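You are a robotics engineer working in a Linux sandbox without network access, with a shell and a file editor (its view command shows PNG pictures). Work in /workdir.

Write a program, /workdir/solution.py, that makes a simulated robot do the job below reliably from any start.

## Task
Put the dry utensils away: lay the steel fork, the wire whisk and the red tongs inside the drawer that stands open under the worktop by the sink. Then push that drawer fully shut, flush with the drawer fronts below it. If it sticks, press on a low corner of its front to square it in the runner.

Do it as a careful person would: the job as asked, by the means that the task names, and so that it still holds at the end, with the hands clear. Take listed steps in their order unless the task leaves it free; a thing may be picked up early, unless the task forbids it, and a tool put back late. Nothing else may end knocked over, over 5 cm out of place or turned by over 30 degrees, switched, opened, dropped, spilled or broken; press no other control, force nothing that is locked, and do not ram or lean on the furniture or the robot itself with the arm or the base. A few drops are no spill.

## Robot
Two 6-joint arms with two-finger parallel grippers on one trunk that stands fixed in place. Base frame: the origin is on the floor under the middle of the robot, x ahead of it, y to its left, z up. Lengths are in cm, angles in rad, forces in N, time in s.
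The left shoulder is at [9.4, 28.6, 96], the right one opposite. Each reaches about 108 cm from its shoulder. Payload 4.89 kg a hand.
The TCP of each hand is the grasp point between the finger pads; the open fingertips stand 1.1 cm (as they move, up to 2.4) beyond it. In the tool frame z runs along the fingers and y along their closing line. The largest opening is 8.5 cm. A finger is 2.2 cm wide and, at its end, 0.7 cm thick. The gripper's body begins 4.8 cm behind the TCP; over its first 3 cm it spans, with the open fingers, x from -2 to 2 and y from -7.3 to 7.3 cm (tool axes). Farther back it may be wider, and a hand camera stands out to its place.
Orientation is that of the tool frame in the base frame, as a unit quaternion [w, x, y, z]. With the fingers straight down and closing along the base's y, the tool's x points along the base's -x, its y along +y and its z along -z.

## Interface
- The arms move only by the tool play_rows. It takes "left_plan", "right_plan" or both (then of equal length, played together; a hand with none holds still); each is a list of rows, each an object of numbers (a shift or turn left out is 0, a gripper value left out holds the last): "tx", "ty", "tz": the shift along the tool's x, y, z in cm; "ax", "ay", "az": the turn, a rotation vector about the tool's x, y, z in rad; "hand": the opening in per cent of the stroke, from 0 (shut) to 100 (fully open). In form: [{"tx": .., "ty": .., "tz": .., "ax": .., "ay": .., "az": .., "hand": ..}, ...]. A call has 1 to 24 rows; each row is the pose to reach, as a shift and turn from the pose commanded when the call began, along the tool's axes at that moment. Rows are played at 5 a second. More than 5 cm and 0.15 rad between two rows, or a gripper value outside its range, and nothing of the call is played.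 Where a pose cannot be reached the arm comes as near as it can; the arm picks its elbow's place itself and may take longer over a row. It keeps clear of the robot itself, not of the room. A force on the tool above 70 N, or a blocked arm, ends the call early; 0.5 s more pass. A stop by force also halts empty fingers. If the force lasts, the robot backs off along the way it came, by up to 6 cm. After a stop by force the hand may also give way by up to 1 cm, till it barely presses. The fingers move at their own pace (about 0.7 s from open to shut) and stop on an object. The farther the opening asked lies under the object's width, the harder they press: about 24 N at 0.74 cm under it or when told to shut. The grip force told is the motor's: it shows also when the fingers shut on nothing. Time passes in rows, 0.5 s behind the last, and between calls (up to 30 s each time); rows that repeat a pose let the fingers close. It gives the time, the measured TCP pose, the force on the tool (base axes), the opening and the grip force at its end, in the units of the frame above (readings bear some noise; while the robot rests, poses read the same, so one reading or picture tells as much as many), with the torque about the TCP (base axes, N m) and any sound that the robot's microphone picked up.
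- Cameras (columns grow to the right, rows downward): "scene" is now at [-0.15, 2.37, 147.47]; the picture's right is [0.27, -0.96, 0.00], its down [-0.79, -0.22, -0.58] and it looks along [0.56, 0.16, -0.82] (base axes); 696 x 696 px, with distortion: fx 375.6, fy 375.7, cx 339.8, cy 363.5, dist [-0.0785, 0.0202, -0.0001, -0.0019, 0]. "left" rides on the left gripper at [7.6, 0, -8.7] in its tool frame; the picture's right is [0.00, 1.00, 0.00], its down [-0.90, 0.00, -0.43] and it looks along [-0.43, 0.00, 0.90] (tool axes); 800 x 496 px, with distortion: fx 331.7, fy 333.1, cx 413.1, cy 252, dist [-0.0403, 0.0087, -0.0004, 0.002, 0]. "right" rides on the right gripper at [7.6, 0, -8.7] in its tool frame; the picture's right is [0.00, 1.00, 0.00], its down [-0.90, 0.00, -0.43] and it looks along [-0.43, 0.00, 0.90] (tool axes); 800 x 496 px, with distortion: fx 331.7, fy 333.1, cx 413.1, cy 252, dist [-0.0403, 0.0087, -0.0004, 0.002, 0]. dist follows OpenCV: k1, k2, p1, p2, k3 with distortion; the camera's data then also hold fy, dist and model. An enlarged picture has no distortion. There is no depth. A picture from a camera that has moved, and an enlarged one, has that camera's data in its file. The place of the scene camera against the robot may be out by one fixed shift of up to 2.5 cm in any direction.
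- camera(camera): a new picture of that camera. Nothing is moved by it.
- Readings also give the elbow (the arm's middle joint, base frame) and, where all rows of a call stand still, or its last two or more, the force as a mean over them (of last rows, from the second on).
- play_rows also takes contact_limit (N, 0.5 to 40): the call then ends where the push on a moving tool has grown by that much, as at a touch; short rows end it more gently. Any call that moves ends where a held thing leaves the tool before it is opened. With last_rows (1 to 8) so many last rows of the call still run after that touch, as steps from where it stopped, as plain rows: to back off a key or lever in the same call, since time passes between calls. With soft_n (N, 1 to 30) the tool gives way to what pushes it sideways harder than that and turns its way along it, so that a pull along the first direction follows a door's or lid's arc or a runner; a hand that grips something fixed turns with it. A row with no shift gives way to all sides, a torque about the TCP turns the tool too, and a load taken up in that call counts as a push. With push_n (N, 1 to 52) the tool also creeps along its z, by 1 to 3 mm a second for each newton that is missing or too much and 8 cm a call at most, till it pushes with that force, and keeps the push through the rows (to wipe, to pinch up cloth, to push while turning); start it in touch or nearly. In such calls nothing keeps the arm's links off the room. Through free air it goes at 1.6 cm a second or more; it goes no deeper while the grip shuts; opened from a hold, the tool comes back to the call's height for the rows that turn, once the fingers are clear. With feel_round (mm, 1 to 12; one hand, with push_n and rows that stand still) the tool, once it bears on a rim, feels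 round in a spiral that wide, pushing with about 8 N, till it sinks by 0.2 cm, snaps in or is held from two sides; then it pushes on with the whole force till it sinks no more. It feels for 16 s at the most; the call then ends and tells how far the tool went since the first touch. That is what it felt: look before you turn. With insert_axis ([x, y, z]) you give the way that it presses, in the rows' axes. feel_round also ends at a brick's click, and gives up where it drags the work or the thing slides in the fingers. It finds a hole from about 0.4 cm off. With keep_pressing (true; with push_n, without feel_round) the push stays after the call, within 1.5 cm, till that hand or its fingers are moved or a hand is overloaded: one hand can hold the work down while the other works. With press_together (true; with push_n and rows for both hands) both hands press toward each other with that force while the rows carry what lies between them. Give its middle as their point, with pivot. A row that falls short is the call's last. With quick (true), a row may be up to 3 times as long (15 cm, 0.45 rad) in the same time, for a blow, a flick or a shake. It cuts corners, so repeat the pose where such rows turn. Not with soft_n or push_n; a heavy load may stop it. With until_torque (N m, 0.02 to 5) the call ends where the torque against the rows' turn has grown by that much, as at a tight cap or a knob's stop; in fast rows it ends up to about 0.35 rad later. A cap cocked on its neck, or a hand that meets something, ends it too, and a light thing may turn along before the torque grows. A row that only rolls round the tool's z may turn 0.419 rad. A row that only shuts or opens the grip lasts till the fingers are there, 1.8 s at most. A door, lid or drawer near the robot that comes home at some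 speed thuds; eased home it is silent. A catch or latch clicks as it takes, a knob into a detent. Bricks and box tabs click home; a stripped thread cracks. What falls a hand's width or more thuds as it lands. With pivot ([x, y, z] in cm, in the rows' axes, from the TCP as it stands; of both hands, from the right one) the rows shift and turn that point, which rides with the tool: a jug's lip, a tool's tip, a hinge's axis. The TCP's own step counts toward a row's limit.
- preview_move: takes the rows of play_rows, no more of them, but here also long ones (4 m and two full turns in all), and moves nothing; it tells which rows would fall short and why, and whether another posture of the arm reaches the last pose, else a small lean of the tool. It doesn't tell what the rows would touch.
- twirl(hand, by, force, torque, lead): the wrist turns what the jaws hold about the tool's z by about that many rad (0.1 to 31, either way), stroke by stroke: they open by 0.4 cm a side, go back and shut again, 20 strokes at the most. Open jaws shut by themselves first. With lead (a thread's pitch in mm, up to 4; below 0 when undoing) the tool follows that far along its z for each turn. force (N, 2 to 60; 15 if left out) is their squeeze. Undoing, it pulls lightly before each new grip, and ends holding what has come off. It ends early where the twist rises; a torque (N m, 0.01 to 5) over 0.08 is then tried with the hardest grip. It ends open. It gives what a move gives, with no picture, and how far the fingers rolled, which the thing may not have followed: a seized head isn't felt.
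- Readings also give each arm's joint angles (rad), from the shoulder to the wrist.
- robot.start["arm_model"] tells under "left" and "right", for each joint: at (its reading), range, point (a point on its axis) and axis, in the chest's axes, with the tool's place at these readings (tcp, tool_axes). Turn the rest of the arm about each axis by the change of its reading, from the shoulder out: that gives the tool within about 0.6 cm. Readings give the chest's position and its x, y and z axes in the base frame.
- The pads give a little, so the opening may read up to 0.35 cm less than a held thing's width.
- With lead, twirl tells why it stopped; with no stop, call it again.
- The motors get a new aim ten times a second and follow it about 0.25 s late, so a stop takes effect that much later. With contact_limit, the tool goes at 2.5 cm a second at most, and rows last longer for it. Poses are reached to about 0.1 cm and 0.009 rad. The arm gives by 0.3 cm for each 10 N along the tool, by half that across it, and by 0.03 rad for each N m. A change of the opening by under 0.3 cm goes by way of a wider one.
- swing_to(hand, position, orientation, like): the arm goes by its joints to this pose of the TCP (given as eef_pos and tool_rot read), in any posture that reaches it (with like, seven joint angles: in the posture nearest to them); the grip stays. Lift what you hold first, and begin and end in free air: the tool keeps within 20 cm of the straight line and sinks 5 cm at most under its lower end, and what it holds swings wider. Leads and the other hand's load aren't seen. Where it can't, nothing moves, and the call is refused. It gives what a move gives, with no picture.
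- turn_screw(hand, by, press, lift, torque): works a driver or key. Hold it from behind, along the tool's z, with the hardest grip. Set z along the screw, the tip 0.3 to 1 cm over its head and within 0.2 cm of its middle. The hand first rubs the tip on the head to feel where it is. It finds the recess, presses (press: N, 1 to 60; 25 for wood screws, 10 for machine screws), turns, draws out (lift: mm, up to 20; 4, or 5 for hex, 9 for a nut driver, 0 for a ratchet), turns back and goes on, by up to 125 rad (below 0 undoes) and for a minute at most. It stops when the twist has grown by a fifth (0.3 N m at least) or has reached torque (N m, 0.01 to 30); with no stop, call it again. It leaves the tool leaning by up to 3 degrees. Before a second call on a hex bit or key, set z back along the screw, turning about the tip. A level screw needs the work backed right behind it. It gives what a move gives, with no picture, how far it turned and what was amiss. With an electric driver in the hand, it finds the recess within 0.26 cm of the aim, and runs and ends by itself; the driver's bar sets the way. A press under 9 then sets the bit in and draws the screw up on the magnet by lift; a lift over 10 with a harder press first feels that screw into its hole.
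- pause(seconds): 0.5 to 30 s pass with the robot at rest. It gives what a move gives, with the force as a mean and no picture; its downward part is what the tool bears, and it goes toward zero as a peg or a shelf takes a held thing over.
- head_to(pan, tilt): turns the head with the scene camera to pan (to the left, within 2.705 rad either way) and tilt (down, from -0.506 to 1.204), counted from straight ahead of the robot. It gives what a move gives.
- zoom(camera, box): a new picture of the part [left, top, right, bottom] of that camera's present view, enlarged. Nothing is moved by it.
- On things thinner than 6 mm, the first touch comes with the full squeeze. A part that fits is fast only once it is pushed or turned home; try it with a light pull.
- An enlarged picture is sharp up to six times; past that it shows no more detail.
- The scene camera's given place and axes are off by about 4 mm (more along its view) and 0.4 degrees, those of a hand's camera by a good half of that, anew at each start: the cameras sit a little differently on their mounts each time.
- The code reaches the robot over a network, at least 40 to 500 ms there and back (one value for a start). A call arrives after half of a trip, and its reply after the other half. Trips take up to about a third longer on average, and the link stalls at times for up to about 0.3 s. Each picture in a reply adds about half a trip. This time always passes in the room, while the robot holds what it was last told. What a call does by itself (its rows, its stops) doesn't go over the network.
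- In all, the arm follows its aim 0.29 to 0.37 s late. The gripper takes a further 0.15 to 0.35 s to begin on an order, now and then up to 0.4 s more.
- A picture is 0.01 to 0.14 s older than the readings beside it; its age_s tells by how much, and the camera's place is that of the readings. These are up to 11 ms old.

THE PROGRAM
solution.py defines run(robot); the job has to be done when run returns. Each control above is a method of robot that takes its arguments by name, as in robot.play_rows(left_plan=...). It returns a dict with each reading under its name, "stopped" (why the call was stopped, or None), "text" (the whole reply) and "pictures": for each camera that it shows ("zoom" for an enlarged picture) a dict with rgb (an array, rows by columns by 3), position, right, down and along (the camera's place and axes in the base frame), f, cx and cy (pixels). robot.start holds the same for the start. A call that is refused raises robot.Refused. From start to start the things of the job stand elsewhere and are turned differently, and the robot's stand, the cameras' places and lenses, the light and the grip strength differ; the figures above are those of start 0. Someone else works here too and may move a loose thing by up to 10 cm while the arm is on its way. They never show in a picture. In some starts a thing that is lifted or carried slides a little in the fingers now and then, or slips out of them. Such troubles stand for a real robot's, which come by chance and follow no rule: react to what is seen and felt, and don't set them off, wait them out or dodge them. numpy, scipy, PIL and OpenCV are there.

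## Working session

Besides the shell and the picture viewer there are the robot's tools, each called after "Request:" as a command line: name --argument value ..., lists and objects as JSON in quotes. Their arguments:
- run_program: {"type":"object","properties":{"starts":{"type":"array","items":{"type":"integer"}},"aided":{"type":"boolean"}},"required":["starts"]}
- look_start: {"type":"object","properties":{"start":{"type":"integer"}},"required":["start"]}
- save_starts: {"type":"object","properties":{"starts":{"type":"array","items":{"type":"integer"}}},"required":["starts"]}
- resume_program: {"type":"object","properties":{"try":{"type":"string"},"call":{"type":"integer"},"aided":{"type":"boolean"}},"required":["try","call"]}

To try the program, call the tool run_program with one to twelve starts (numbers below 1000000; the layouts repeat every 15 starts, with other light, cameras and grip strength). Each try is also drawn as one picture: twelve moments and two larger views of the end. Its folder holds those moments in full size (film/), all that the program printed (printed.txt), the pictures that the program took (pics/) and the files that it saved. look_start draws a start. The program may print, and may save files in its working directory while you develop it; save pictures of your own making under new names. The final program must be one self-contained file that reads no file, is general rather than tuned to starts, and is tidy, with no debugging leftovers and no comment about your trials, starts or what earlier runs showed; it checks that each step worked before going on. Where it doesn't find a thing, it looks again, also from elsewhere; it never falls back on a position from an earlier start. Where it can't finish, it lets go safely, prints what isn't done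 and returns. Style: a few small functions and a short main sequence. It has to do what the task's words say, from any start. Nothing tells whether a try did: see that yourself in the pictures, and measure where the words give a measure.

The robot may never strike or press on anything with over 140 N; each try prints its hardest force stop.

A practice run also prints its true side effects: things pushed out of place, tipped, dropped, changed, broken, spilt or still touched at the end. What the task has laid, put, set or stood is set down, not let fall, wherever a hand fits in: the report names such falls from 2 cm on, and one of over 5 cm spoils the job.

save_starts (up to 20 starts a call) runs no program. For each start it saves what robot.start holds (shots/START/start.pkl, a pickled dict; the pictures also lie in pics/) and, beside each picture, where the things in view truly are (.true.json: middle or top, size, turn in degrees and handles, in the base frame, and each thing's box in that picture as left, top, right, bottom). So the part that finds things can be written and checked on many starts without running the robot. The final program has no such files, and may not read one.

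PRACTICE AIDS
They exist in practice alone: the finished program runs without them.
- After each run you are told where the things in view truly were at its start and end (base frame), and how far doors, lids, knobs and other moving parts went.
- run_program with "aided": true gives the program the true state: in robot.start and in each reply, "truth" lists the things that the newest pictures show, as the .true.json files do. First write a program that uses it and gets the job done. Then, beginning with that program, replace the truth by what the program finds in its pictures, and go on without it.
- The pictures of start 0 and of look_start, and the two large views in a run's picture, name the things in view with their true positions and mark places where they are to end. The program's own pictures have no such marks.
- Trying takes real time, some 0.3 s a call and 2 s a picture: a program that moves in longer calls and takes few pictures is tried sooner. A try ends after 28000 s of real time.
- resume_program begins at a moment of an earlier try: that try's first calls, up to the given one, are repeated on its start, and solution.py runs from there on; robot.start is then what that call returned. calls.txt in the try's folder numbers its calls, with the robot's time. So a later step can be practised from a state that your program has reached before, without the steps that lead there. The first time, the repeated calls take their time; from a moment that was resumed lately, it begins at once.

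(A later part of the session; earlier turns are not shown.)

View /workdir/pics/m0.png

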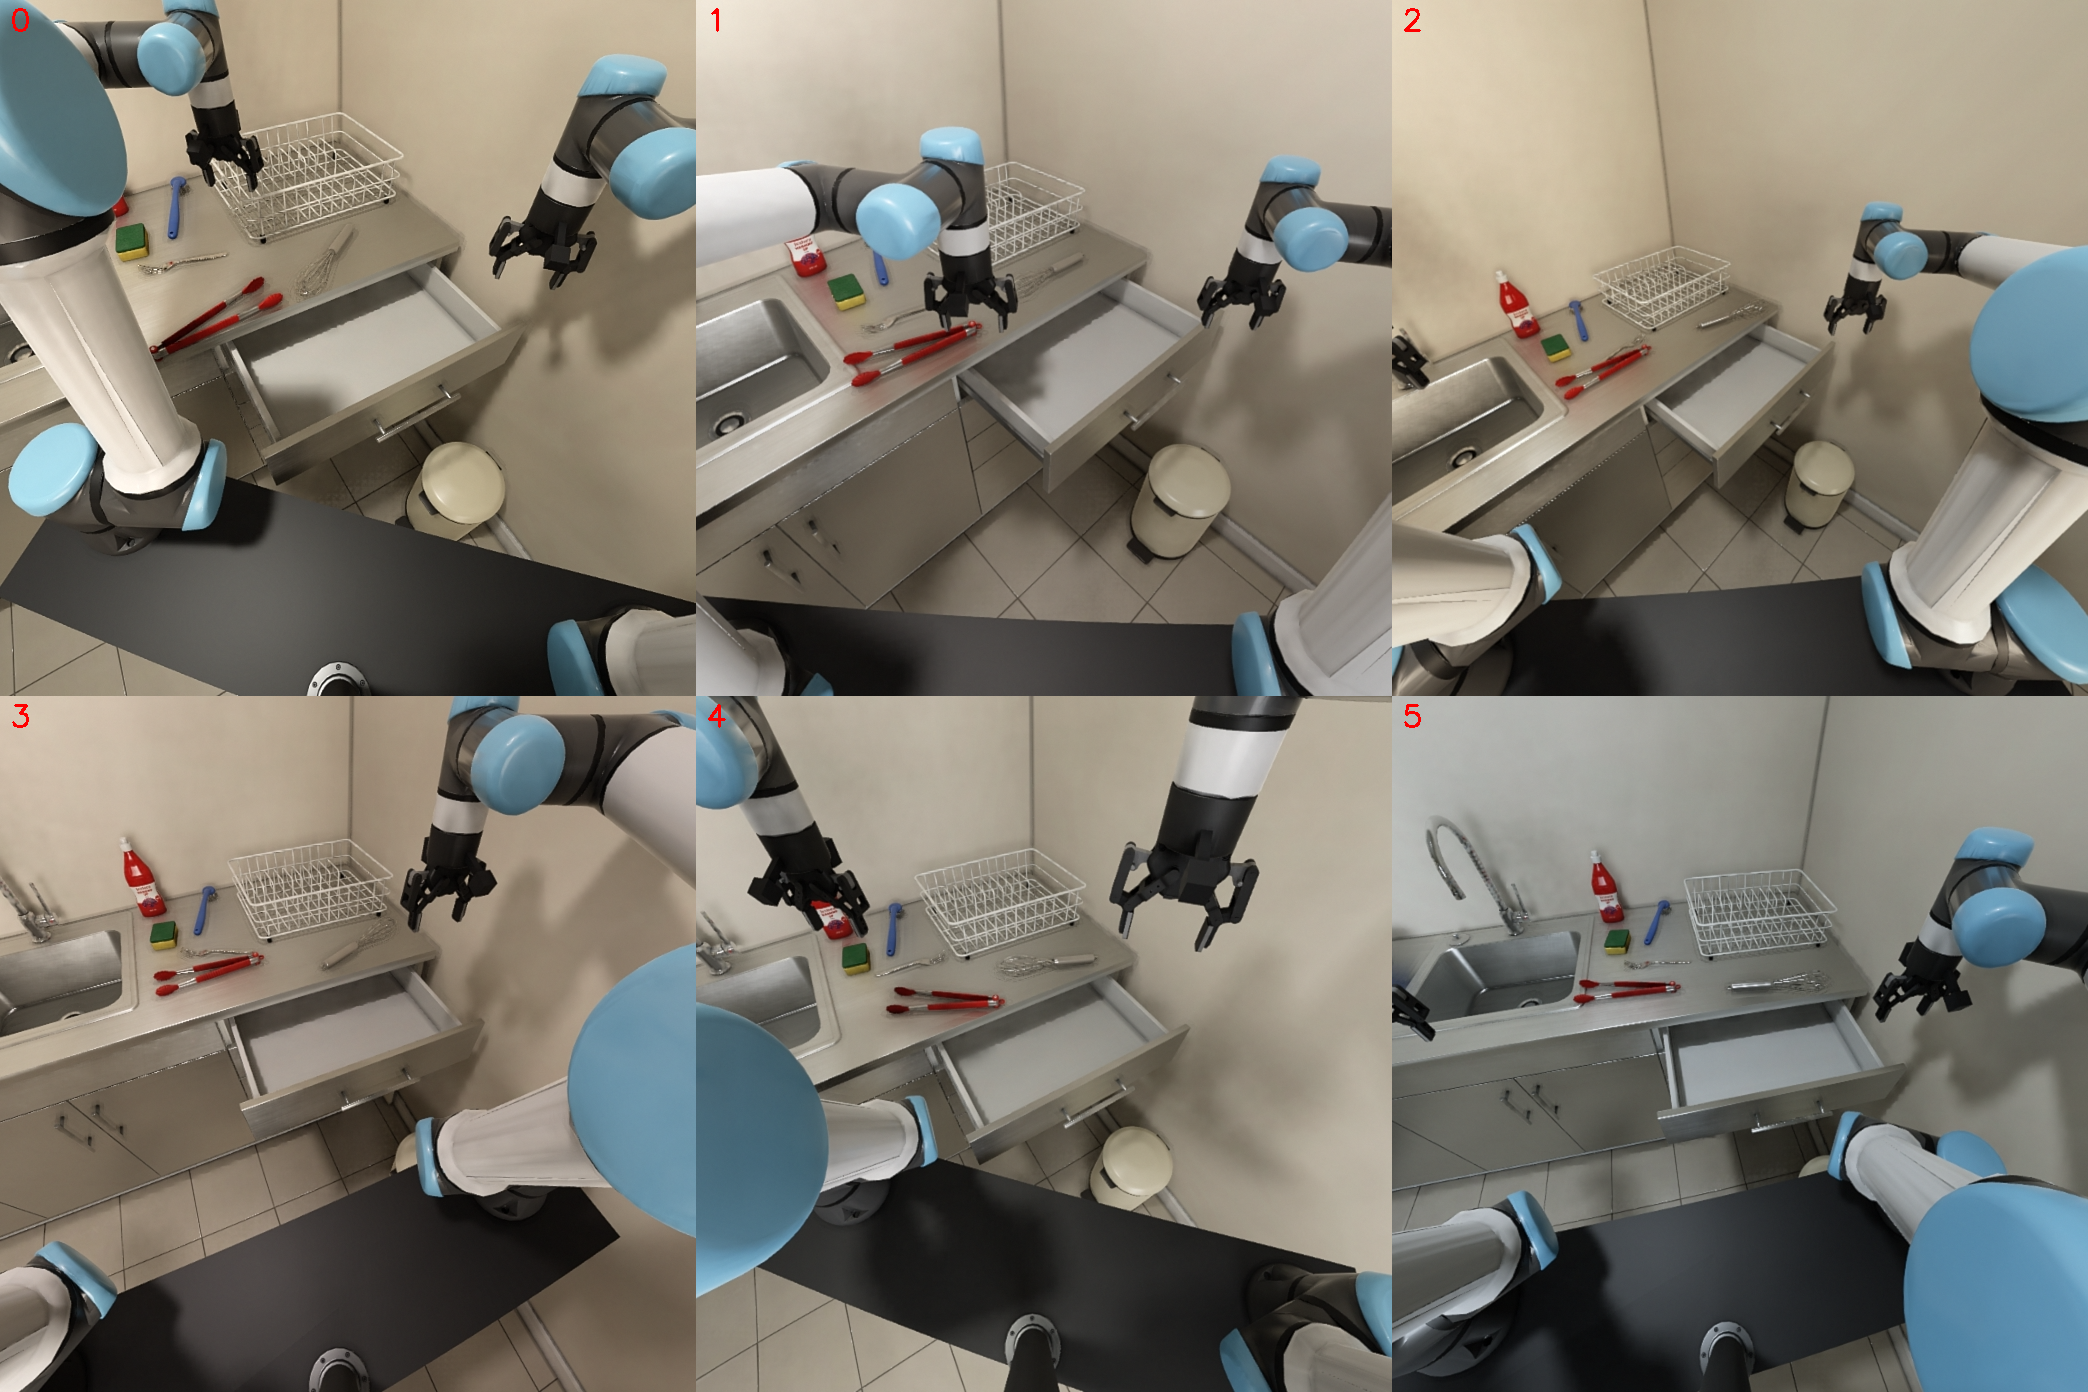

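View /workdir/pics/m6.png

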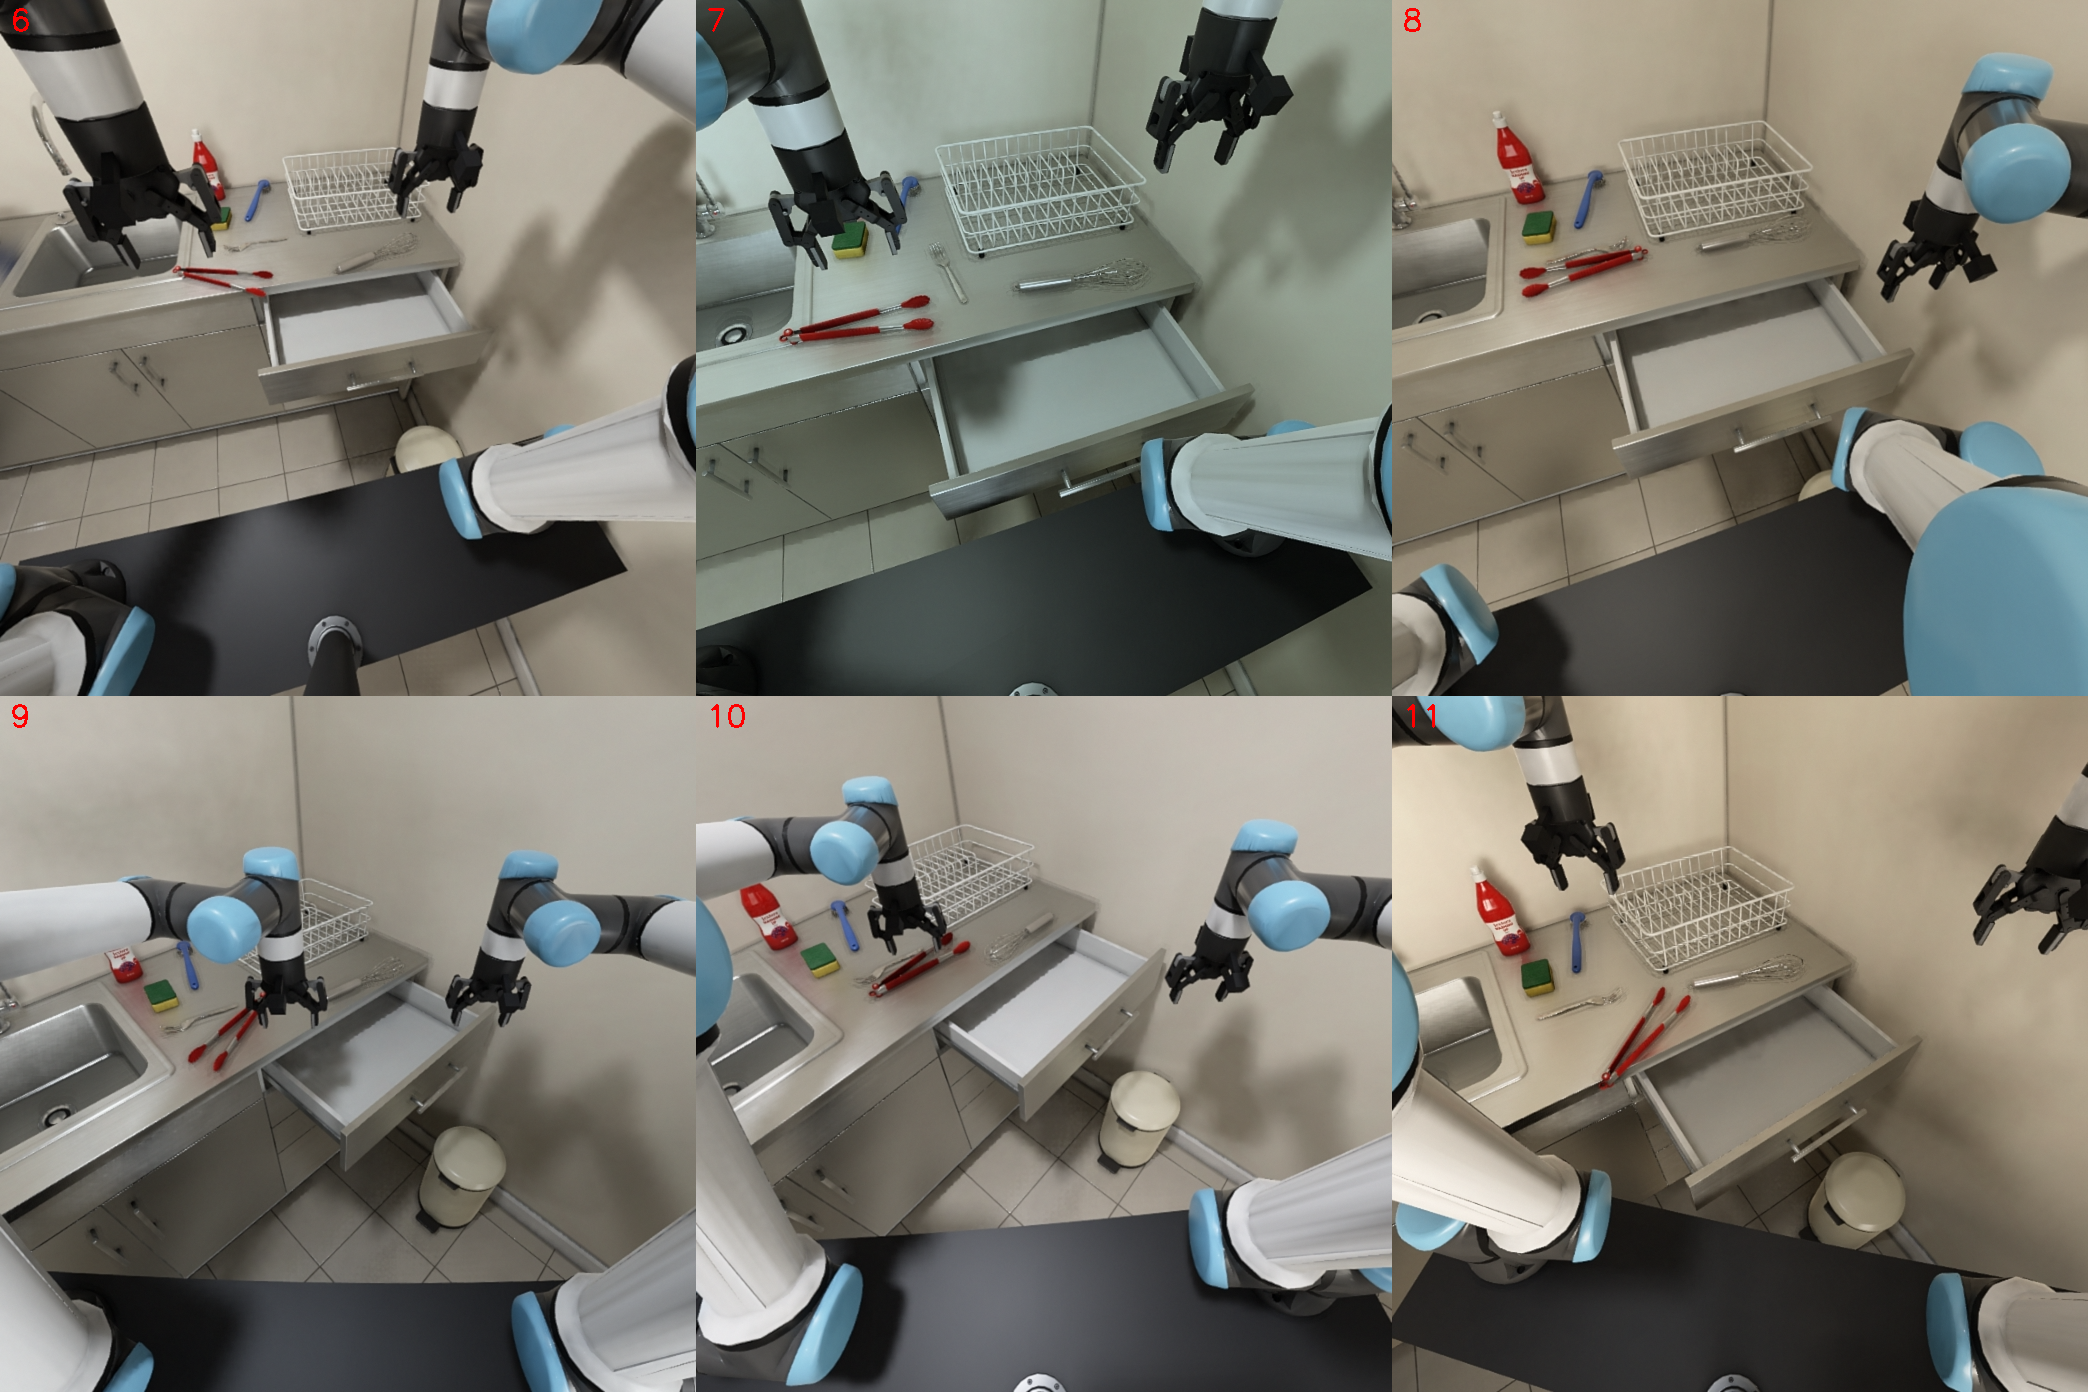

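View /workdir/pics/m12.png

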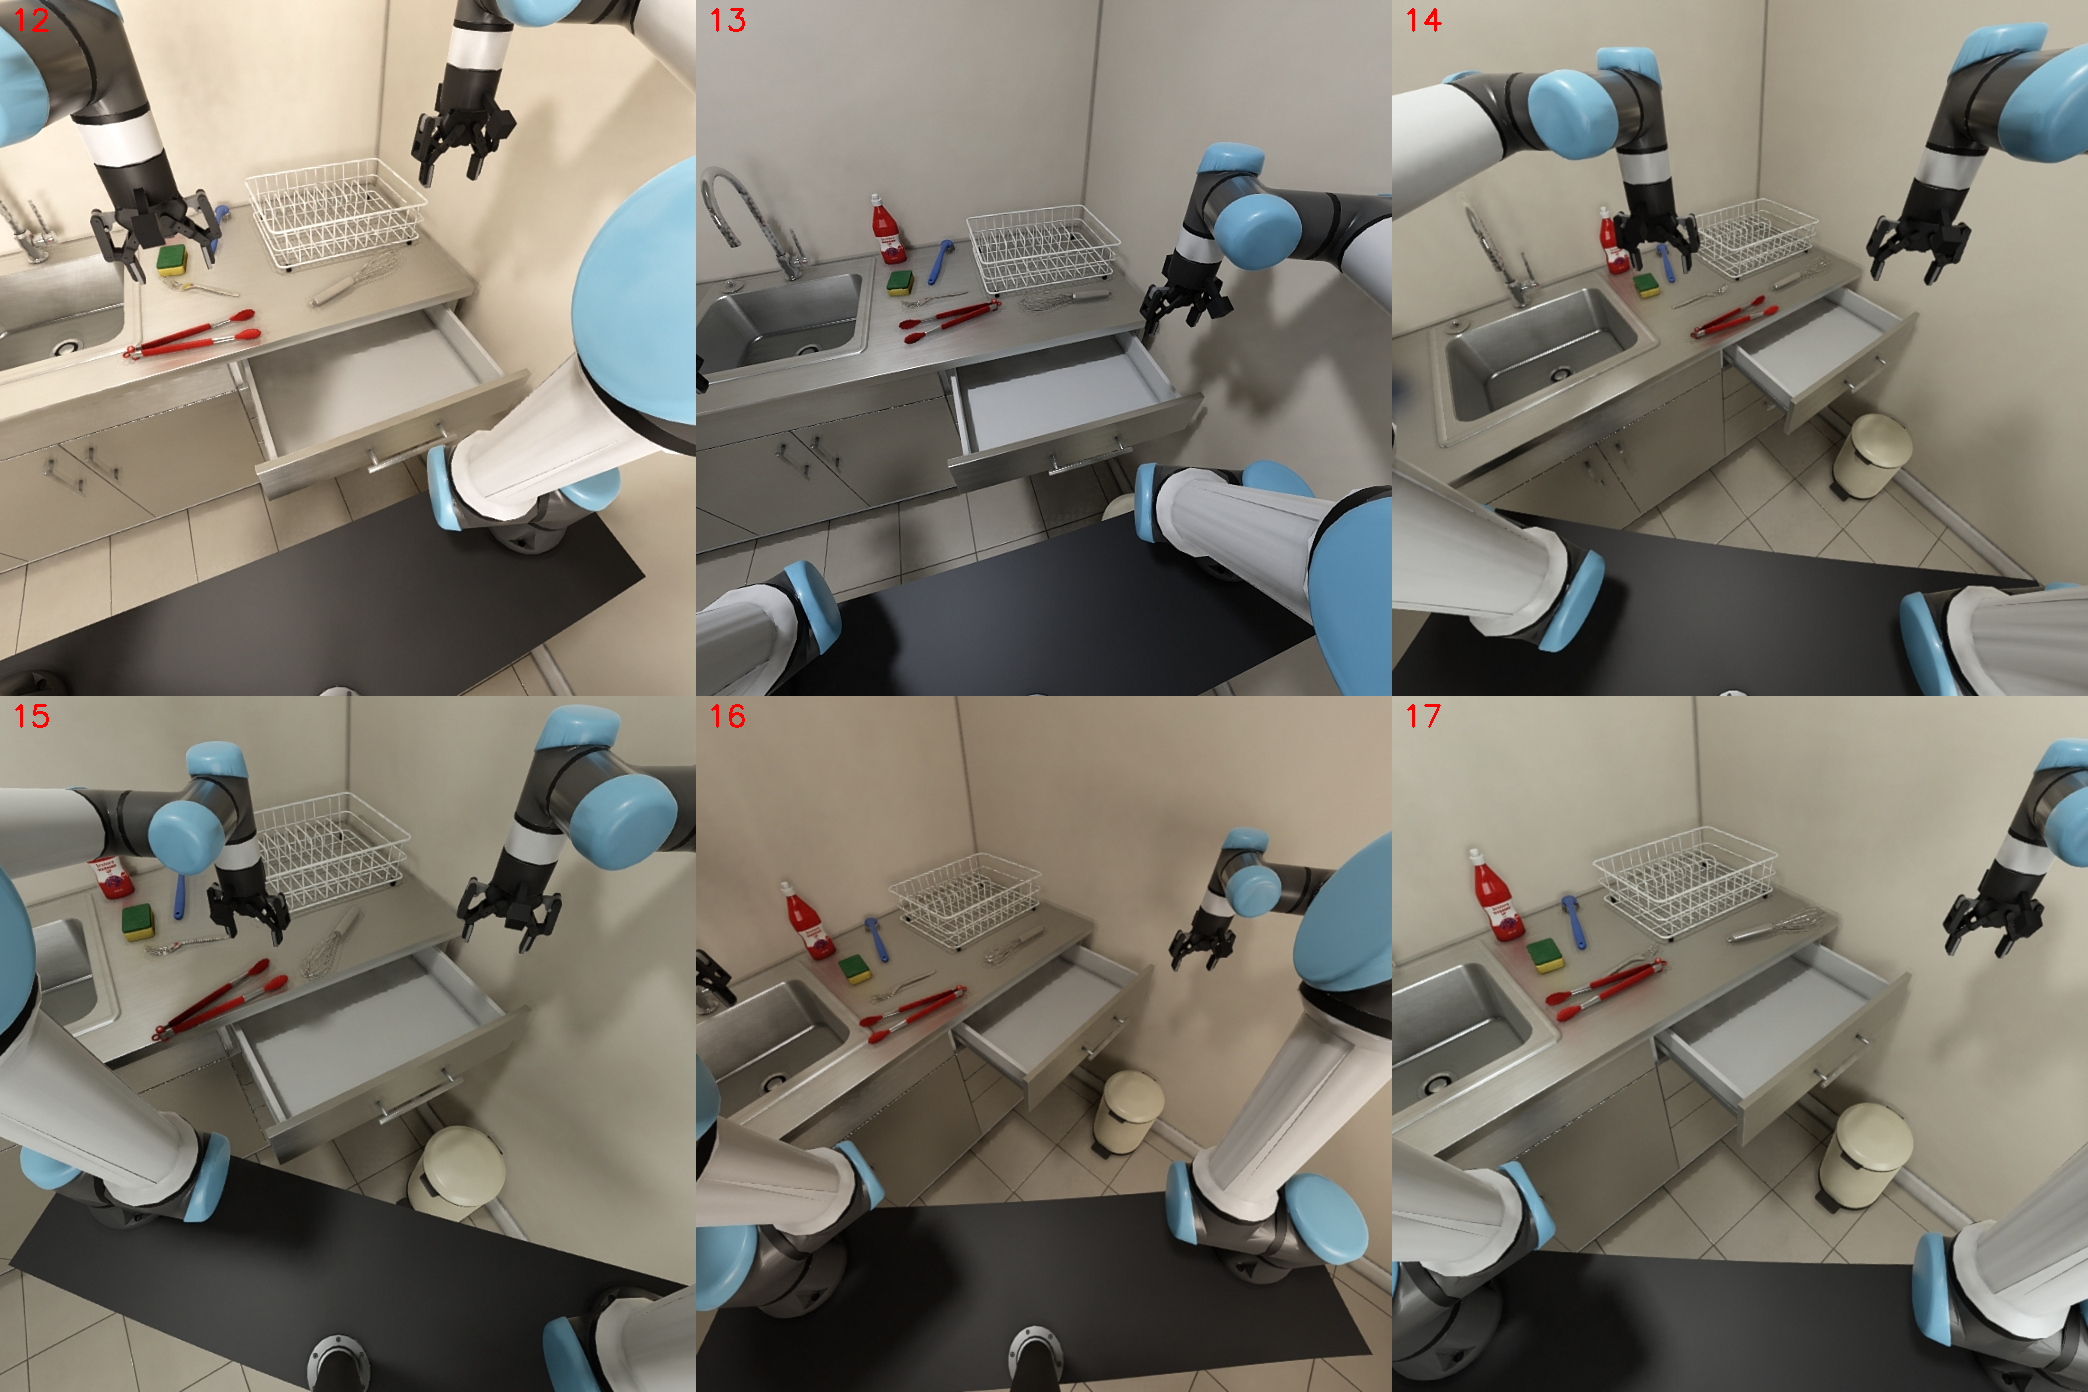

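```bash
cd /workdir; cat > tab.py <<'E'
import json,pickle,numpy as np,sys,glob,os
for i in sorted(int(os.path.basename(p)) for p in glob.glob('shots/*')):
    s=pickle.load(open(f'shots/{i}/start.pkl','rb'))
    T={}
    for c in ['scene','left','right']:
        for t in json.load(open(f'shots/{i}/pics/000_{c}.true.json'))['things']: T[t['name']]=t
    d=T['top sink drawer']; ins=T['top sink drawer inside']
    yaw=np.radians(ins['yaw']); u=np.array([np.cos(yaw),np.sin(yaw)]); a=-np.array(d['axis'][:2]); a/=np.linalg.norm(a)
    v=np.array([-u[1],u[0]]);
    if v@a<0: v=-v
    u=np.array([v[1],-v[0]])
    h=np.array(d['handles'][0][:2])+v*d['now']
    f=lambda p:np.round([(np.array(p[:2])-h)@u,(np.array(p[:2])-h)@v],1)
    ang=np.degrees(np.arctan2(u[1],u[0]))
    print(i,'now',d['now'],'ang',round(ang),'h',d['handles'][0],'robot',f([0,0]),'Lsh',f([6,42]),'Rsh',f([6,-42]),'L',f(s['left_eef_pos']),s['left_eef_pos'][2],'R',f(s['right_eef_pos']),s['right_eef_pos'][2],'cam',s['pictures']['scene']['position'],s['pictures']['scene']['f'],s['pictures']['left']['f'],s['chest position'][2], s['left_tool_rot'])
    o=''
    for n in ['fork','whisk','tongs','dish rack','sponge','dish brush','washing-up liquid']:
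        if n in T:
            t=T[n]; o+=f" {n[:6]} {f(t['centre'])} z{t['centre'][2]} y{round((t.get('yaw',0)-ang+180)%360-180)}"
    print('    ',o, [k for k in T if k not in ['fork','whisk','tongs','dish rack','sponge','dish brush','washing-up liquid','top sink drawer','top sink drawer inside']] if i<3 else '')
E
python3 tab.py; cat shots/14/pics/000_scene.true.json
```

```text
0 now 30.0 ang -45 h [37.2, -3.6, 80.5] robot [-28.8 -53.8] Lsh [-54.3 -19.8] Rsh [  5.1 -79.2] L [-13.6  22.8] 106.77 R [ 19.9 -26. ] 104.96 cam [ -0.15   2.37 147.47] 375.6 331.7 96.0 [0.0, 0.0, 1.0, 0.0]
      fork [-27.9  23.9] z92.1 y171 whisk [0.6 7.6] z93.7 y-142 tongs [-27.4   3.8] z92.5 y12 dish r [ 8.1 36.3] z97.3 y0 sponge [-36.8  36.3] z92.6 y45 dish b [-23.9  46.2] z93.0 y70 washin [-38.8  54.2] z102.2 y0 ['second sink drawer']
1 now 30.0 ang -45 h [58.4, -24.8, 80.5] robot [-58.8 -53.8] Lsh [-84.3 -19.8] Rsh [-24.9 -79.2] L [-29.1  -6.2] 103.98 R [ 10.2 -33.9] 99.49 cam [  1.34   0.39 148.99] 409.2 331.7 96.0 [0.0, 0.0, 1.0, 0.0]
      fork [-30.5  19.9] z92.1 y175 whisk [3.3 9.5] z93.7 y-177 tongs [-35.4   6.3] z92.5 y168 sponge [-36.8  36.3] z92.6 y45 []
2 now 30.0 ang -45 h [58.5, -24.8, 80.5] robot [-58.9 -53.8] Lsh [-84.4 -19.9] Rsh [-25.  -79.3] L [-68.6  16.1] 112.82 R [ 11.6 -34.4] 105.67 cam [  1.88  -0.79 149.95] 302.0 331.7 95.99 [0.0, 0.0, 1.0, 0.0]
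      fork [-24.   20.8] z92.1 y3 whisk [14.2  6.7] z93.7 y-22 tongs [-31.7  13.8] z92.5 y174 sponge [-36.9  36.2] z92.6 y45 ['tap lever']
3 now 30.0 ang -90 h [33.8, -28.9, 80.5] robot [-28.9 -63.8] Lsh [-70.9 -57.8] Rsh [ 13.1 -57.8] L [-79.5 -20.9] 117.65 R [ 13.1 -19.6] 114.72 cam [ -0.31  -3.67 147.81] 339.6 331.7 95.99 [0.0, 0.0, 1.0, 0.0]
      fork [-24.   22.7] z92.1 y160 whisk [12.8  8.9] z93.7 y19 tongs [-27.9  12.4] z92.5 y-180 
4 now 30.0 ang -45 h [37.2, -3.6, 80.5] robot [-28.8 -53.8] Lsh [-54.3 -19.8] Rsh [  5.1 -79.2] L [-34.9   7.6] 116.97 R [  1.3 -29.3] 124.22 cam [-7.0000e-02  2.3900e+00  1.4756e+02] 318.5 331.7 95.99 [0.0, 0.0, 1.0, 0.0]
      fork [-24.3  26.8] z92.1 y-8 whisk [7.8 7.4] z93.7 y164 tongs [-21.9   6.6] z92.5 y149 sponge [-36.8  36.3] z92.6 y45 
5 now 30.0 ang -90 h [28.8, -23.9, 80.5] robot [-23.9 -58.8] Lsh [-65.9 -52.8] Rsh [ 18.1 -52.8] L [-68.8 -14.3] 110.06 R [ 20.3 -24.3] 106.4 cam [  0.23  -2.   147.8 ] 311.4 331.7 96.0 [0.0, 0.0, 1.0, 0.0]
      fork [-25.2  23.1] z92.1 y175 whisk [6.5 4.8] z93.7 y-11 tongs [-34.8  10.2] z92.7 y172 
6 now 30.0 ang -90 h [38.8, -23.9, 80.5] robot [-23.9 -68.8] Lsh [-65.9 -62.8] Rsh [ 18.1 -62.8] L [-33.9 -31.3] 123.82 R [  5.7 -21.2] 119.68 cam [-5.0000e-02 -1.9800e+00  1.4748e+02] 314.8 331.7 95.99 [0.0, 0.0, 1.0, 0.0]
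      fork [-26.1  20. ] z92.1 y-172 whisk [7.7 4.7] z93.7 y15 tongs [-35.6   6. ] z92.7 y-24 
7 now 30.0 ang -90 h [18.8, -23.9, 80.5] robot [-23.9 -48.8] Lsh [-65.9 -42.8] Rsh [ 18.1 -42.8] L [-29.8  -1.7] 114.58 R [14.4 -7.9] 123.39 cam [ -0.16  -2.94 147.65] 389.6 331.7 95.99 [0.0, 0.0, 1.0, 0.0]
      fork [-17.5  18.4] z92.1 y98 whisk [8.2 6.7] z93.7 y-12 tongs [-36.1   9.7] z92.7 y-3 sponge [-36.9  36.2] z92.6 y90 
8 now 30.0 ang -90 h [28.8, -23.9, 80.5] robot [-23.9 -58.8] Lsh [-65.9 -52.8] Rsh [ 18.1 -52.8] L [-68.8 -14.3] 110.06 R [ 21.2 -25.5] 106.71 cam [-7.0000e-02 -3.0900e+00  1.4782e+02] 387.9 331.7 96.0 [0.0, 0.0, 1.0, 0.0]
      fork [-26.9  23.2] z92.1 y0 whisk [11.5 14.3] z93.7 y-4 tongs [-28.3  14.9] z92.5 y-176 
9 now 30.0 ang -45 h [58.4, -24.8, 80.5] robot [-58.8 -53.8] Lsh [-84.3 -19.8] Rsh [-24.9 -79.2] L [-27.1  -7.5] 103.58 R [ -0.1 -32.8] 103.62 cam [1.3800e+00 1.2000e-01 1.4903e+02] 363.8 331.7 96.0 [0.0, 0.0, 1.0, 0.0]
      fork [-33.4  21.3] z92.1 y173 whisk [6.9 3.7] z93.7 y-10 tongs [-29.1   9.6] z92.5 y-156 
10 now 30.0 ang -45 h [58.5, -24.8, 80.5] robot [-58.9 -53.8] Lsh [-84.4 -19.9] Rsh [-25.  -79.3] L [-25.2   8.2] 101.83 R [  1.5 -43.7] 99.89 cam [  0.54  -0.74 147.93] 358.9 331.7 96.0 [0.0, 0.0, 1.0, 0.0]
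      fork [-26.   21.3] z92.1 y-180 whisk [3.3 3.4] z93.7 y-176 tongs [-21.6  16.2] z92.5 y1 dish r [ 8.1 36.2] z97.3 y0 sponge [-36.9  36.2] z92.6 y45 dish b [-24.   46.2] z93.0 y70 
11 now 30.0 ang -45 h [37.2, -10.6, 80.5] robot [-33.8 -48.8] Lsh [-59.3 -14.9] Rsh [  0.1 -74.3] L [-22.8  15.8] 119.48 R [ 22.4 -32.5] 119.48 cam [  0.42   1.89 147.99] 362.0 331.7 95.99 [0.0, 0.0, 1.0, 0.0]
      fork [-31.1  21.9] z92.1 y-11 whisk [5.9 8.9] z93.7 y-21 tongs [-23.3   6.3] z92.3 y32 dish r [ 8.2 36.2] z97.3 y0 sponge [-36.8  36.2] z92.6 y45 dish b [-23.8  46.2] z93.0 y70 
12 now 30.0 ang -90 h [23.8, -28.9, 80.5] robot [-28.9 -53.8] Lsh [-70.9 -47.8] Rsh [ 13.1 -47.8] L [-31.6  -6.5] 117.44 R [13.6 -4.1] 122.1 cam [ 2.0000e-02 -3.4000e+00  1.4806e+02] 358.2 331.7 96.01 [0.0, 0.0, 1.0, 0.0]
      fork [-31.3  22.7] z92.1 y146 whisk [ 4.9 11.4] z93.7 y18 tongs [-34.7   7. ] z92.5 y-2 
13 now 30.0 ang -90 h [28.8, -23.9, 80.5] robot [-23.9 -58.8] Lsh [-65.9 -52.8] Rsh [ 18.1 -52.8] L [-68.4 -13.6] 110.08 R [ 17.  -20.5] 108.21 cam [  0.76  -2.82 148.72] 324.6 331.7 95.99 [0.0, 0.0, 1.0, 0.0]
      fork [-27.   26.2] z92.1 y-172 whisk [ 9.2 13.4] z93.7 y178 tongs [-23.4  12.6] z92.5 y-169 
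14 now 30.0 ang -45 h [65.5, -31.9, 80.5] robot [-68.9 -53.8] Lsh [-94.3 -19.8] Rsh [-34.9 -79.2] L [-47.1  -2.1] 119.42 R [-16.8 -32.9] 120.97 cam [  1.18   1.23 148.86] 310.3 331.7 96.02 [0.0, 0.0, 1.0, 0.0]
      fork [-26.   20.4] z92.1 y-7 whisk [9.8 9.7] z93.7 y-3 tongs [-24.1   5.9] z92.5 y-4 
15 now 30.0 ang -45 h [37.2, -3.6, 80.5] robot [-28.8 -53.8] Lsh [-54.3 -19.8] Rsh [  5.1 -79.2] L [-17.   7.] 100.83 R [ 16.2 -20.3] 106.59 cam [ -0.38   2.46 147.27] 375.6 331.7 96.01 [0.0, -0.001, 1.0, 0.0]
      fork [-27.9  23.9] z92.1 y171 whisk [0.5 7.7] z93.7 y-142 tongs [-27.4   3.8] z92.5 y12 dish r [ 8.1 36.3] z97.3 y0 sponge [-36.8  36.3] z92.6 y45 dish b [-23.9  46.2] z93.0 y70 
16 now 30.0 ang -45 h [58.4, -24.8, 80.5] robot [-58.8 -53.8] Lsh [-84.3 -19.8] Rsh [-24.9 -79.2] L [-67.5  16.9] 112.44 R [ 17.7 -39.4] 100.43 cam [  0.53  -0.52 147.9 ] 317.7 331.7 96.0 [0.001, 0.0, 1.0, 0.001]
      fork [-30.5  19.9] z92.1 y175 whisk [3.3 9.5] z93.7 y-177 tongs [-35.4   6.3] z92.5 y168 sponge [-36.8  36.3] z92.6 y45 
17 now 30.0 ang -45 h [58.5, -24.8, 80.5] robot [-58.9 -53.8] Lsh [-84.4 -19.9] Rsh [-25.  -79.3] L [-68.9  15.9] 115.59 R [ 13.2 -40.1] 109.47 cam [  0.82   0.35 148.24] 392.0 331.7 95.99 [0.0, 0.0, 1.0, 0.001]
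      fork [-24.   20.8] z92.1 y3 whisk [14.2  6.7] z93.7 y-22 tongs [-31.7  13.8] z92.5 y174 sponge [-36.9  36.2] z92.6 y45 
18 now 30.0 ang -90 h [33.8, -28.9, 80.5] robot [-28.9 -63.8] Lsh [-70.9 -57.8] Rsh [ 13.1 -57.8] L [-79.8 -21.4] 121.24 R [ 11.4 -24.8] 117.91 cam [ -0.2   -3.05 147.66] 341.9 331.7 96.0 [0.0, 0.0, 1.0, 0.0]
      fork [-24.   22.7] z92.1 y160 whisk [12.8  8.9] z93.7 y19 tongs [-27.9  12.4] z92.5 y-180 
19 now 30.0 ang -45 h [37.2, -3.6, 80.5] robot [-28.8 -53.8] Lsh [-54.3 -19.8] Rsh [  5.1 -79.2] L [-24.8  10.8] 114.01 R [  5.5 -21. ] 116.27 cam [  0.36   2.43 148.06] 379.8 331.7 95.99 [0.0, 0.0, 1.0, 0.0]
      fork [-24.3  26.8] z92.1 y-8 whisk [7.8 7.4] z93.7 y164 tongs [-21.9   6.6] z92.5 y149 sponge [-36.8  36.3] z92.6 y45 dish b [-23.9  46.2] z93.0 y70 
{"time_s": 0.0, "things": [{"name": "fork", "centre": [82.8, 22.1, 92.1], "size": [19.5, 2.5, 2.2], "yaw": -52.0, "tilt": 0, "foot_top_z": [91.0, 93.2], "handles": [[81.1, 24.3, 91.7]], "box": [280, 284, 336, 308]}, {"name": "top sink drawer inside", "top": [87.5, -9.9, 76.8], "size": [51.3, 48.6], "yaw": -45.0}, {"name": "whisk", "centre": [100.5, -10.7, 93.7], "size": [28.9, 5.6, 5.3], "yaw": -48.0, "tilt": 0, "foot_top_z": [91.0, 96.3], "handles": [[94.9, -4.9, 92.4]], "box": [378, 255, 440, 290]}, {"name": "tongs", "centre": [73.8, 10.5, 92.5], "size": [26.9, 4.5, 3.0], "yaw": -49.0, "tilt": 0, "foot_top_z": [91.0, 94.0], "handles": [[70.6, 12.0, 92.5]], "box": [298, 296, 373, 339]}, {"name": "top sink drawer", "centre": [82.8, -14.6, 78.7], "handles": [[65.5, -31.9, 80.5]], "moves": "slides", "axis": [-0.71, -0.71, 0.0], "now": 30.0, "shut_open": [0.0, 47.5], "box": [330, 286, 528, 435]}]}
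```

```bash
cd /workdir; cat > solution.py <<'E'
import os, time, numpy as np
def run(robot):
    print(os.getcwd(), os.listdir('.'), os.path.exists('/workdir/tab.py'))
    print([a for a in dir(robot) if not a.startswith('_')])
    r = robot.zoom(camera='scene', box=[100,130,330,360]); print(r['text']); print({k:v for k,v in r['pictures']['zoom'].items() if k!='rgb'}, r['pictures']['zoom']['rgb'].shape)
    r = robot.zoom(camera='scene', box=[270,170,470,370])
    r = robot.zoom(camera='scene', box=[190,230,540,520])
    r = robot.zoom(camera='scene', box=[190,300,330,500])
    r = robot.head_to(pan=-0.8, tilt=0.4); print(r['text']); print(list(r['pictures']))
    r = robot.head_to(pan=0.5, tilt=0.3)
    r = robot.preview_move(left_plan=[{'tx':-60,'tz':0}]); print(r)
    r = robot.preview_move(right_plan=[{'tx':-10},{'tx':-20},{'tx':-60,'tz':0}]); print(r)
    r = robot.play_rows(left_plan=[{'tz':-4},{'tz':-8}]); print(r['text']); print(list(r['pictures']), list(r))
    r = robot.pause(seconds=0.5); print(r['text']); print(list(r['pictures']), list(r))
E
```

```text
(no output)
```

Request:
run_program --starts '[8]'

```text
start 8: the program ran to its end; ended at 11 s after 10 calls; force stops 0; side effects: none; picture: runs/002_start8/film.png
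truly, at the start (base frame, cm): fork middle [82.0, 3.0, 92.1], turned -90.0 degrees; top sink drawer inside top [59.9, -23.9, 76.8], turned -90.0 degrees; whisk middle [73.1, -35.4, 93.7], turned -94.0 degrees; tongs middle [73.7, 4.4, 92.5], turned 94.0 degrees; top sink drawer middle [53.2, -23.9, 78.7], slid to 30.0 (shut 0.0, open 47.5)
truly, at the end (base frame, cm): fork middle [82.0, 3.0, 92.1], turned -90.0 degrees; top sink drawer inside top [59.9, -23.9, 76.8], turned -90.0 degrees; whisk middle [73.1, -35.4, 93.7], turned -94.0 degrees; tongs middle [73.7, 4.4, 92.5], turned 94.0 degrees; top sink drawer middle [53.2, -23.9, 78.7], slid to 30.0 (shut 0.0, open 47.5)
truly, parts that move: top sink drawer slides from 0 (shut) to 475 (open) mm: 300 at the start, 300 to 300 on the way, 300 at the end
367, -0.367, 0.0] rad about the base axes)', 'pictures': {}}
clock: 9.0
left_eef_pos: [44.41, 44.82, 117.96]
left_tool_rot: [0.001, 0.0, 1.0, 0.001]
left_force: [-0.3, -0.3, 0.6]
left_torque: [0.0, -0.04, 0.01]
left_grip_width: 8.54
left_gripper_force: 0.0
left_joint angles: [-0.428, -0.305, 0.0, 1.733, 1.429, 1.571, -0.429]
left_elbow: [-5.41, 36.42, 136.81]
right_eef_pos: [33.33, -45.08, 106.72]
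right_tool_rot: [0.0, 0.0, 1.0, -0.002]
right_force: [0.1, 0.2, 0.2]
right_torque: [0.01, 0.02, -0.01]
right_grip_width: 8.53
right_gripper_force: 0.0
right_joint angles: [-0.62, -0.635, 0.0, 2.187, 1.555, 1.573, -0.62]
right_elbow: [-14.1, -27.09, 130.11]
left joints allow a turn about the tool's z of: [2.618, -3.491]
chest position: [0.01, -0.01, 96.0]
chest axes: [[1.0, 0.0, 0.0], [0.0, 1.0, 0.0], [0.0, 0.0, 1.0]]
head pan, tilt: [0.501, 0.302]
[] ['stopped', 'text', 'clock', 'left_eef_pos', 'left_tool_rot', 'left_force', 'left_torque', 'left_grip_width', 'left_gripper_force', 'left_joint angles', 'left_elbow', 'right_eef_pos', 'right_tool_rot', 'right_force', 'right_torque', 'right_grip_width', 'right_gripper_force', 'right_joint angles', 'right_elbow', "left joints allow a turn about the tool's z of", 'chest position', 'chest axes', 'head pan, tilt', 'pictures']
clock: 10.4
left_eef_pos: [44.4, 44.81, 117.95]
left_tool_rot: [0.0, 0.0, 1.0, 0.0]
left_force: [0.4, -0.9, -0.4]
left_mean force: [-0.16, -0.08, 0.14]
left_torque: [0.04, 0.02, 0.0]
left_grip_width: 8.54
left_gripper_force: 0.1
left_joint angles: [-0.429, -0.304, 0.0, 1.731, 1.428, 1.571, -0.429]
left_elbow: [-5.25, 36.16, 136.48]
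right_eef_pos: [33.33, -45.09, 106.71]
right_tool_rot: [0.0, 0.0, 1.0, -0.002]
right_force: [1.1, -0.1, -0.1]
right_mean force: [0.03, -0.33, -0.29]
right_torque: [0.03, -0.02, 0.02]
right_grip_width: 8.53
right_gripper_force: 0.1
right_joint angles: [-0.62, -0.635, 0.0, 2.187, 1.555, 1.573, -0.62]
right_elbow: [-14.1, -27.09, 130.11]
chest position: [0.01, -0.01, 96.0]
chest axes: [[1.0, 0.0, 0.0], [0.0, 1.0, 0.0], [0.0, 0.0, 1.0]]
head pan, tilt: [0.501, 0.302]
[] ['stopped', 'text', 'clock', 'left_eef_pos', 'left_tool_rot', 'left_force', 'left_mean force', 'left_torque', 'left_grip_width', 'left_gripper_force', 'left_joint angles', 'left_elbow', 'right_eef_pos', 'right_tool_rot', 'right_force', 'right_mean force', 'right_torque', 'right_grip_width', 'right_gripper_force', 'right_joint angles', 'right_elbow', 'chest position', 'chest axes', 'head pan, tilt', 'pictures']
```

```bash
cd /workdir; R=runs/002_start8; ls -R $R; grep -v -E '^(left|right|chest)' $R/printed.txt | cut -c1-1800; cat $R/calls.txt
```

```text
runs/002_start8:
calls.txt
film
film.png
pics
printed.txt
solution.py

runs/002_start8/film:
00_0s.png
01_0s.png
02_0s.png
03_7s.png
04_7s.png
05_7s.png
06_7s.png
07_7s.png
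08_7s.png
09_11s.png
10_11s.png
11_11s.png

runs/002_start8/pics:
000_left.json
000_left.png
000_right.json
000_right.png
000_scene.json
000_scene.png
001_zoom.json
001_zoom.png
002_zoom.json
002_zoom.png
003_zoom.json
003_zoom.png
004_zoom.json
004_zoom.png
/workdir/runs/002_start8 ['.link', 'solution.py', 'printed.txt', 'pics'] True
['Refused', 'start']
2.88 times; it has an f, cx and cy of its own
{'position': array([-7.0000e-02, -3.0900e+00,  1.4782e+02]), 'right': array([-0.3409, -0.9401,  0.    ]), 'down': array([-0.7448,  0.2701, -0.6102]), 'along': array([ 0.5736, -0.208 , -0.7923]), 'f': 1116.5, 'cx': 723.7, 'cy': 705.9, 'age_s': 0.12} (696, 696, 3)
clock: 4.3
head pan, tilt: [-0.801, 0.4]
[]
{'stopped': None, 'text': 'left hand would fall short: row 1 (row 1: joint 3 at its end (1 is at the shoulder); short by 14.9 cm and 0.0 rad; no clear posture reaches the last pose from here)', 'left hand would fall short': 'row 1 (row 1: joint 3 at its end (1 is at the shoulder); short by 14.9 cm and 0.0 rad; no clear posture reaches the last pose from here)', 'pictures': {}}
{'stopped': None, 'text': 'right hand would fall short: row 3 (row 3: joint 3 at its end (1 is at the shoulder); short by 2.2 cm and 0.0 rad; no clear posture reaches the last pose from here; it does with the tool turned by [0.367, -0.367, 0.0] rad about the base axes)', 'right hand would fall short': 'row 3 (row 3: joint 3 at its end (1 is at the shoulder); short by 2.2 cm and 0.0 rad; no clear posture reaches the last pose from here; it does with the tool turned by [0.367, -0.367, 0.0] rad about the base axes)', 'pictures': {}}
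clock: 9.0
head pan, tilt: [0.501, 0.302]
[] ['stopped', 'text', 'clock', 'left_eef_pos', 'left_tool_rot', 'left_force', 'left_torque', 'left_grip_width', 'left_gripper_force', 'left_joint angles', 'left_elbow', 'right_eef_pos', 'right_tool_rot', 'right_force', 'right_torque', 'right_grip_width', 'right_gripper_force', 'right_joint angles', 'right_elbow', "left joints allow a turn about the tool's z of", 'chest position', 'chest axes', 'head pan, tilt', 'pictures']
clock: 10.4
head pan, tilt: [0.501, 0.302]
[] ['stopped', 'text', 'clock', 'left_eef_pos', 'left_tool_rot', 'left_force', 'left_mean force', 'left_torque', 'left_grip_width', 'left_gripper_force', 'left_joint angles', 'left_elbow', 'right_eef_pos', 'right_tool_rot', 'right_force', 'right_mean force', 'right_torque', 'right_grip_width', 'right_gripper_force', 'right_joint angles', 'right_elbow', 'chest position', 'chest axes', 'head pan, tilt', 'pictures']
1 0.3 s zoom
2 0.9 s zoom
3 1.6 s zoom
4 2.3 s zoom
5 4.3 s head_to
6 6.7 s head_to
7 7.1 s preview_move
8 7.5 s preview_move
9 9.0 s play_rows
10 10.4 s pause
```

```bash
cd /workdir; R=runs/002_start8; python3 -c "
import cv2,numpy as np
ims=[cv2.imread(f'$R/pics/00{i}_zoom.png') for i in range(1,5)]
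print([m.shape for m in ims])
ims=[cv2.copyMakeBorder(m,0,696-m.shape[0],0,696-m.shape[1],0) for m in ims]
cv2.imwrite('pics/a.png',np.vstack([np.hstack(ims[:2]),np.hstack(ims[2:])]))"
```

```text
[(696, 696, 3), (696, 696, 3), (696, 696, 3), (696, 696, 3)]
```

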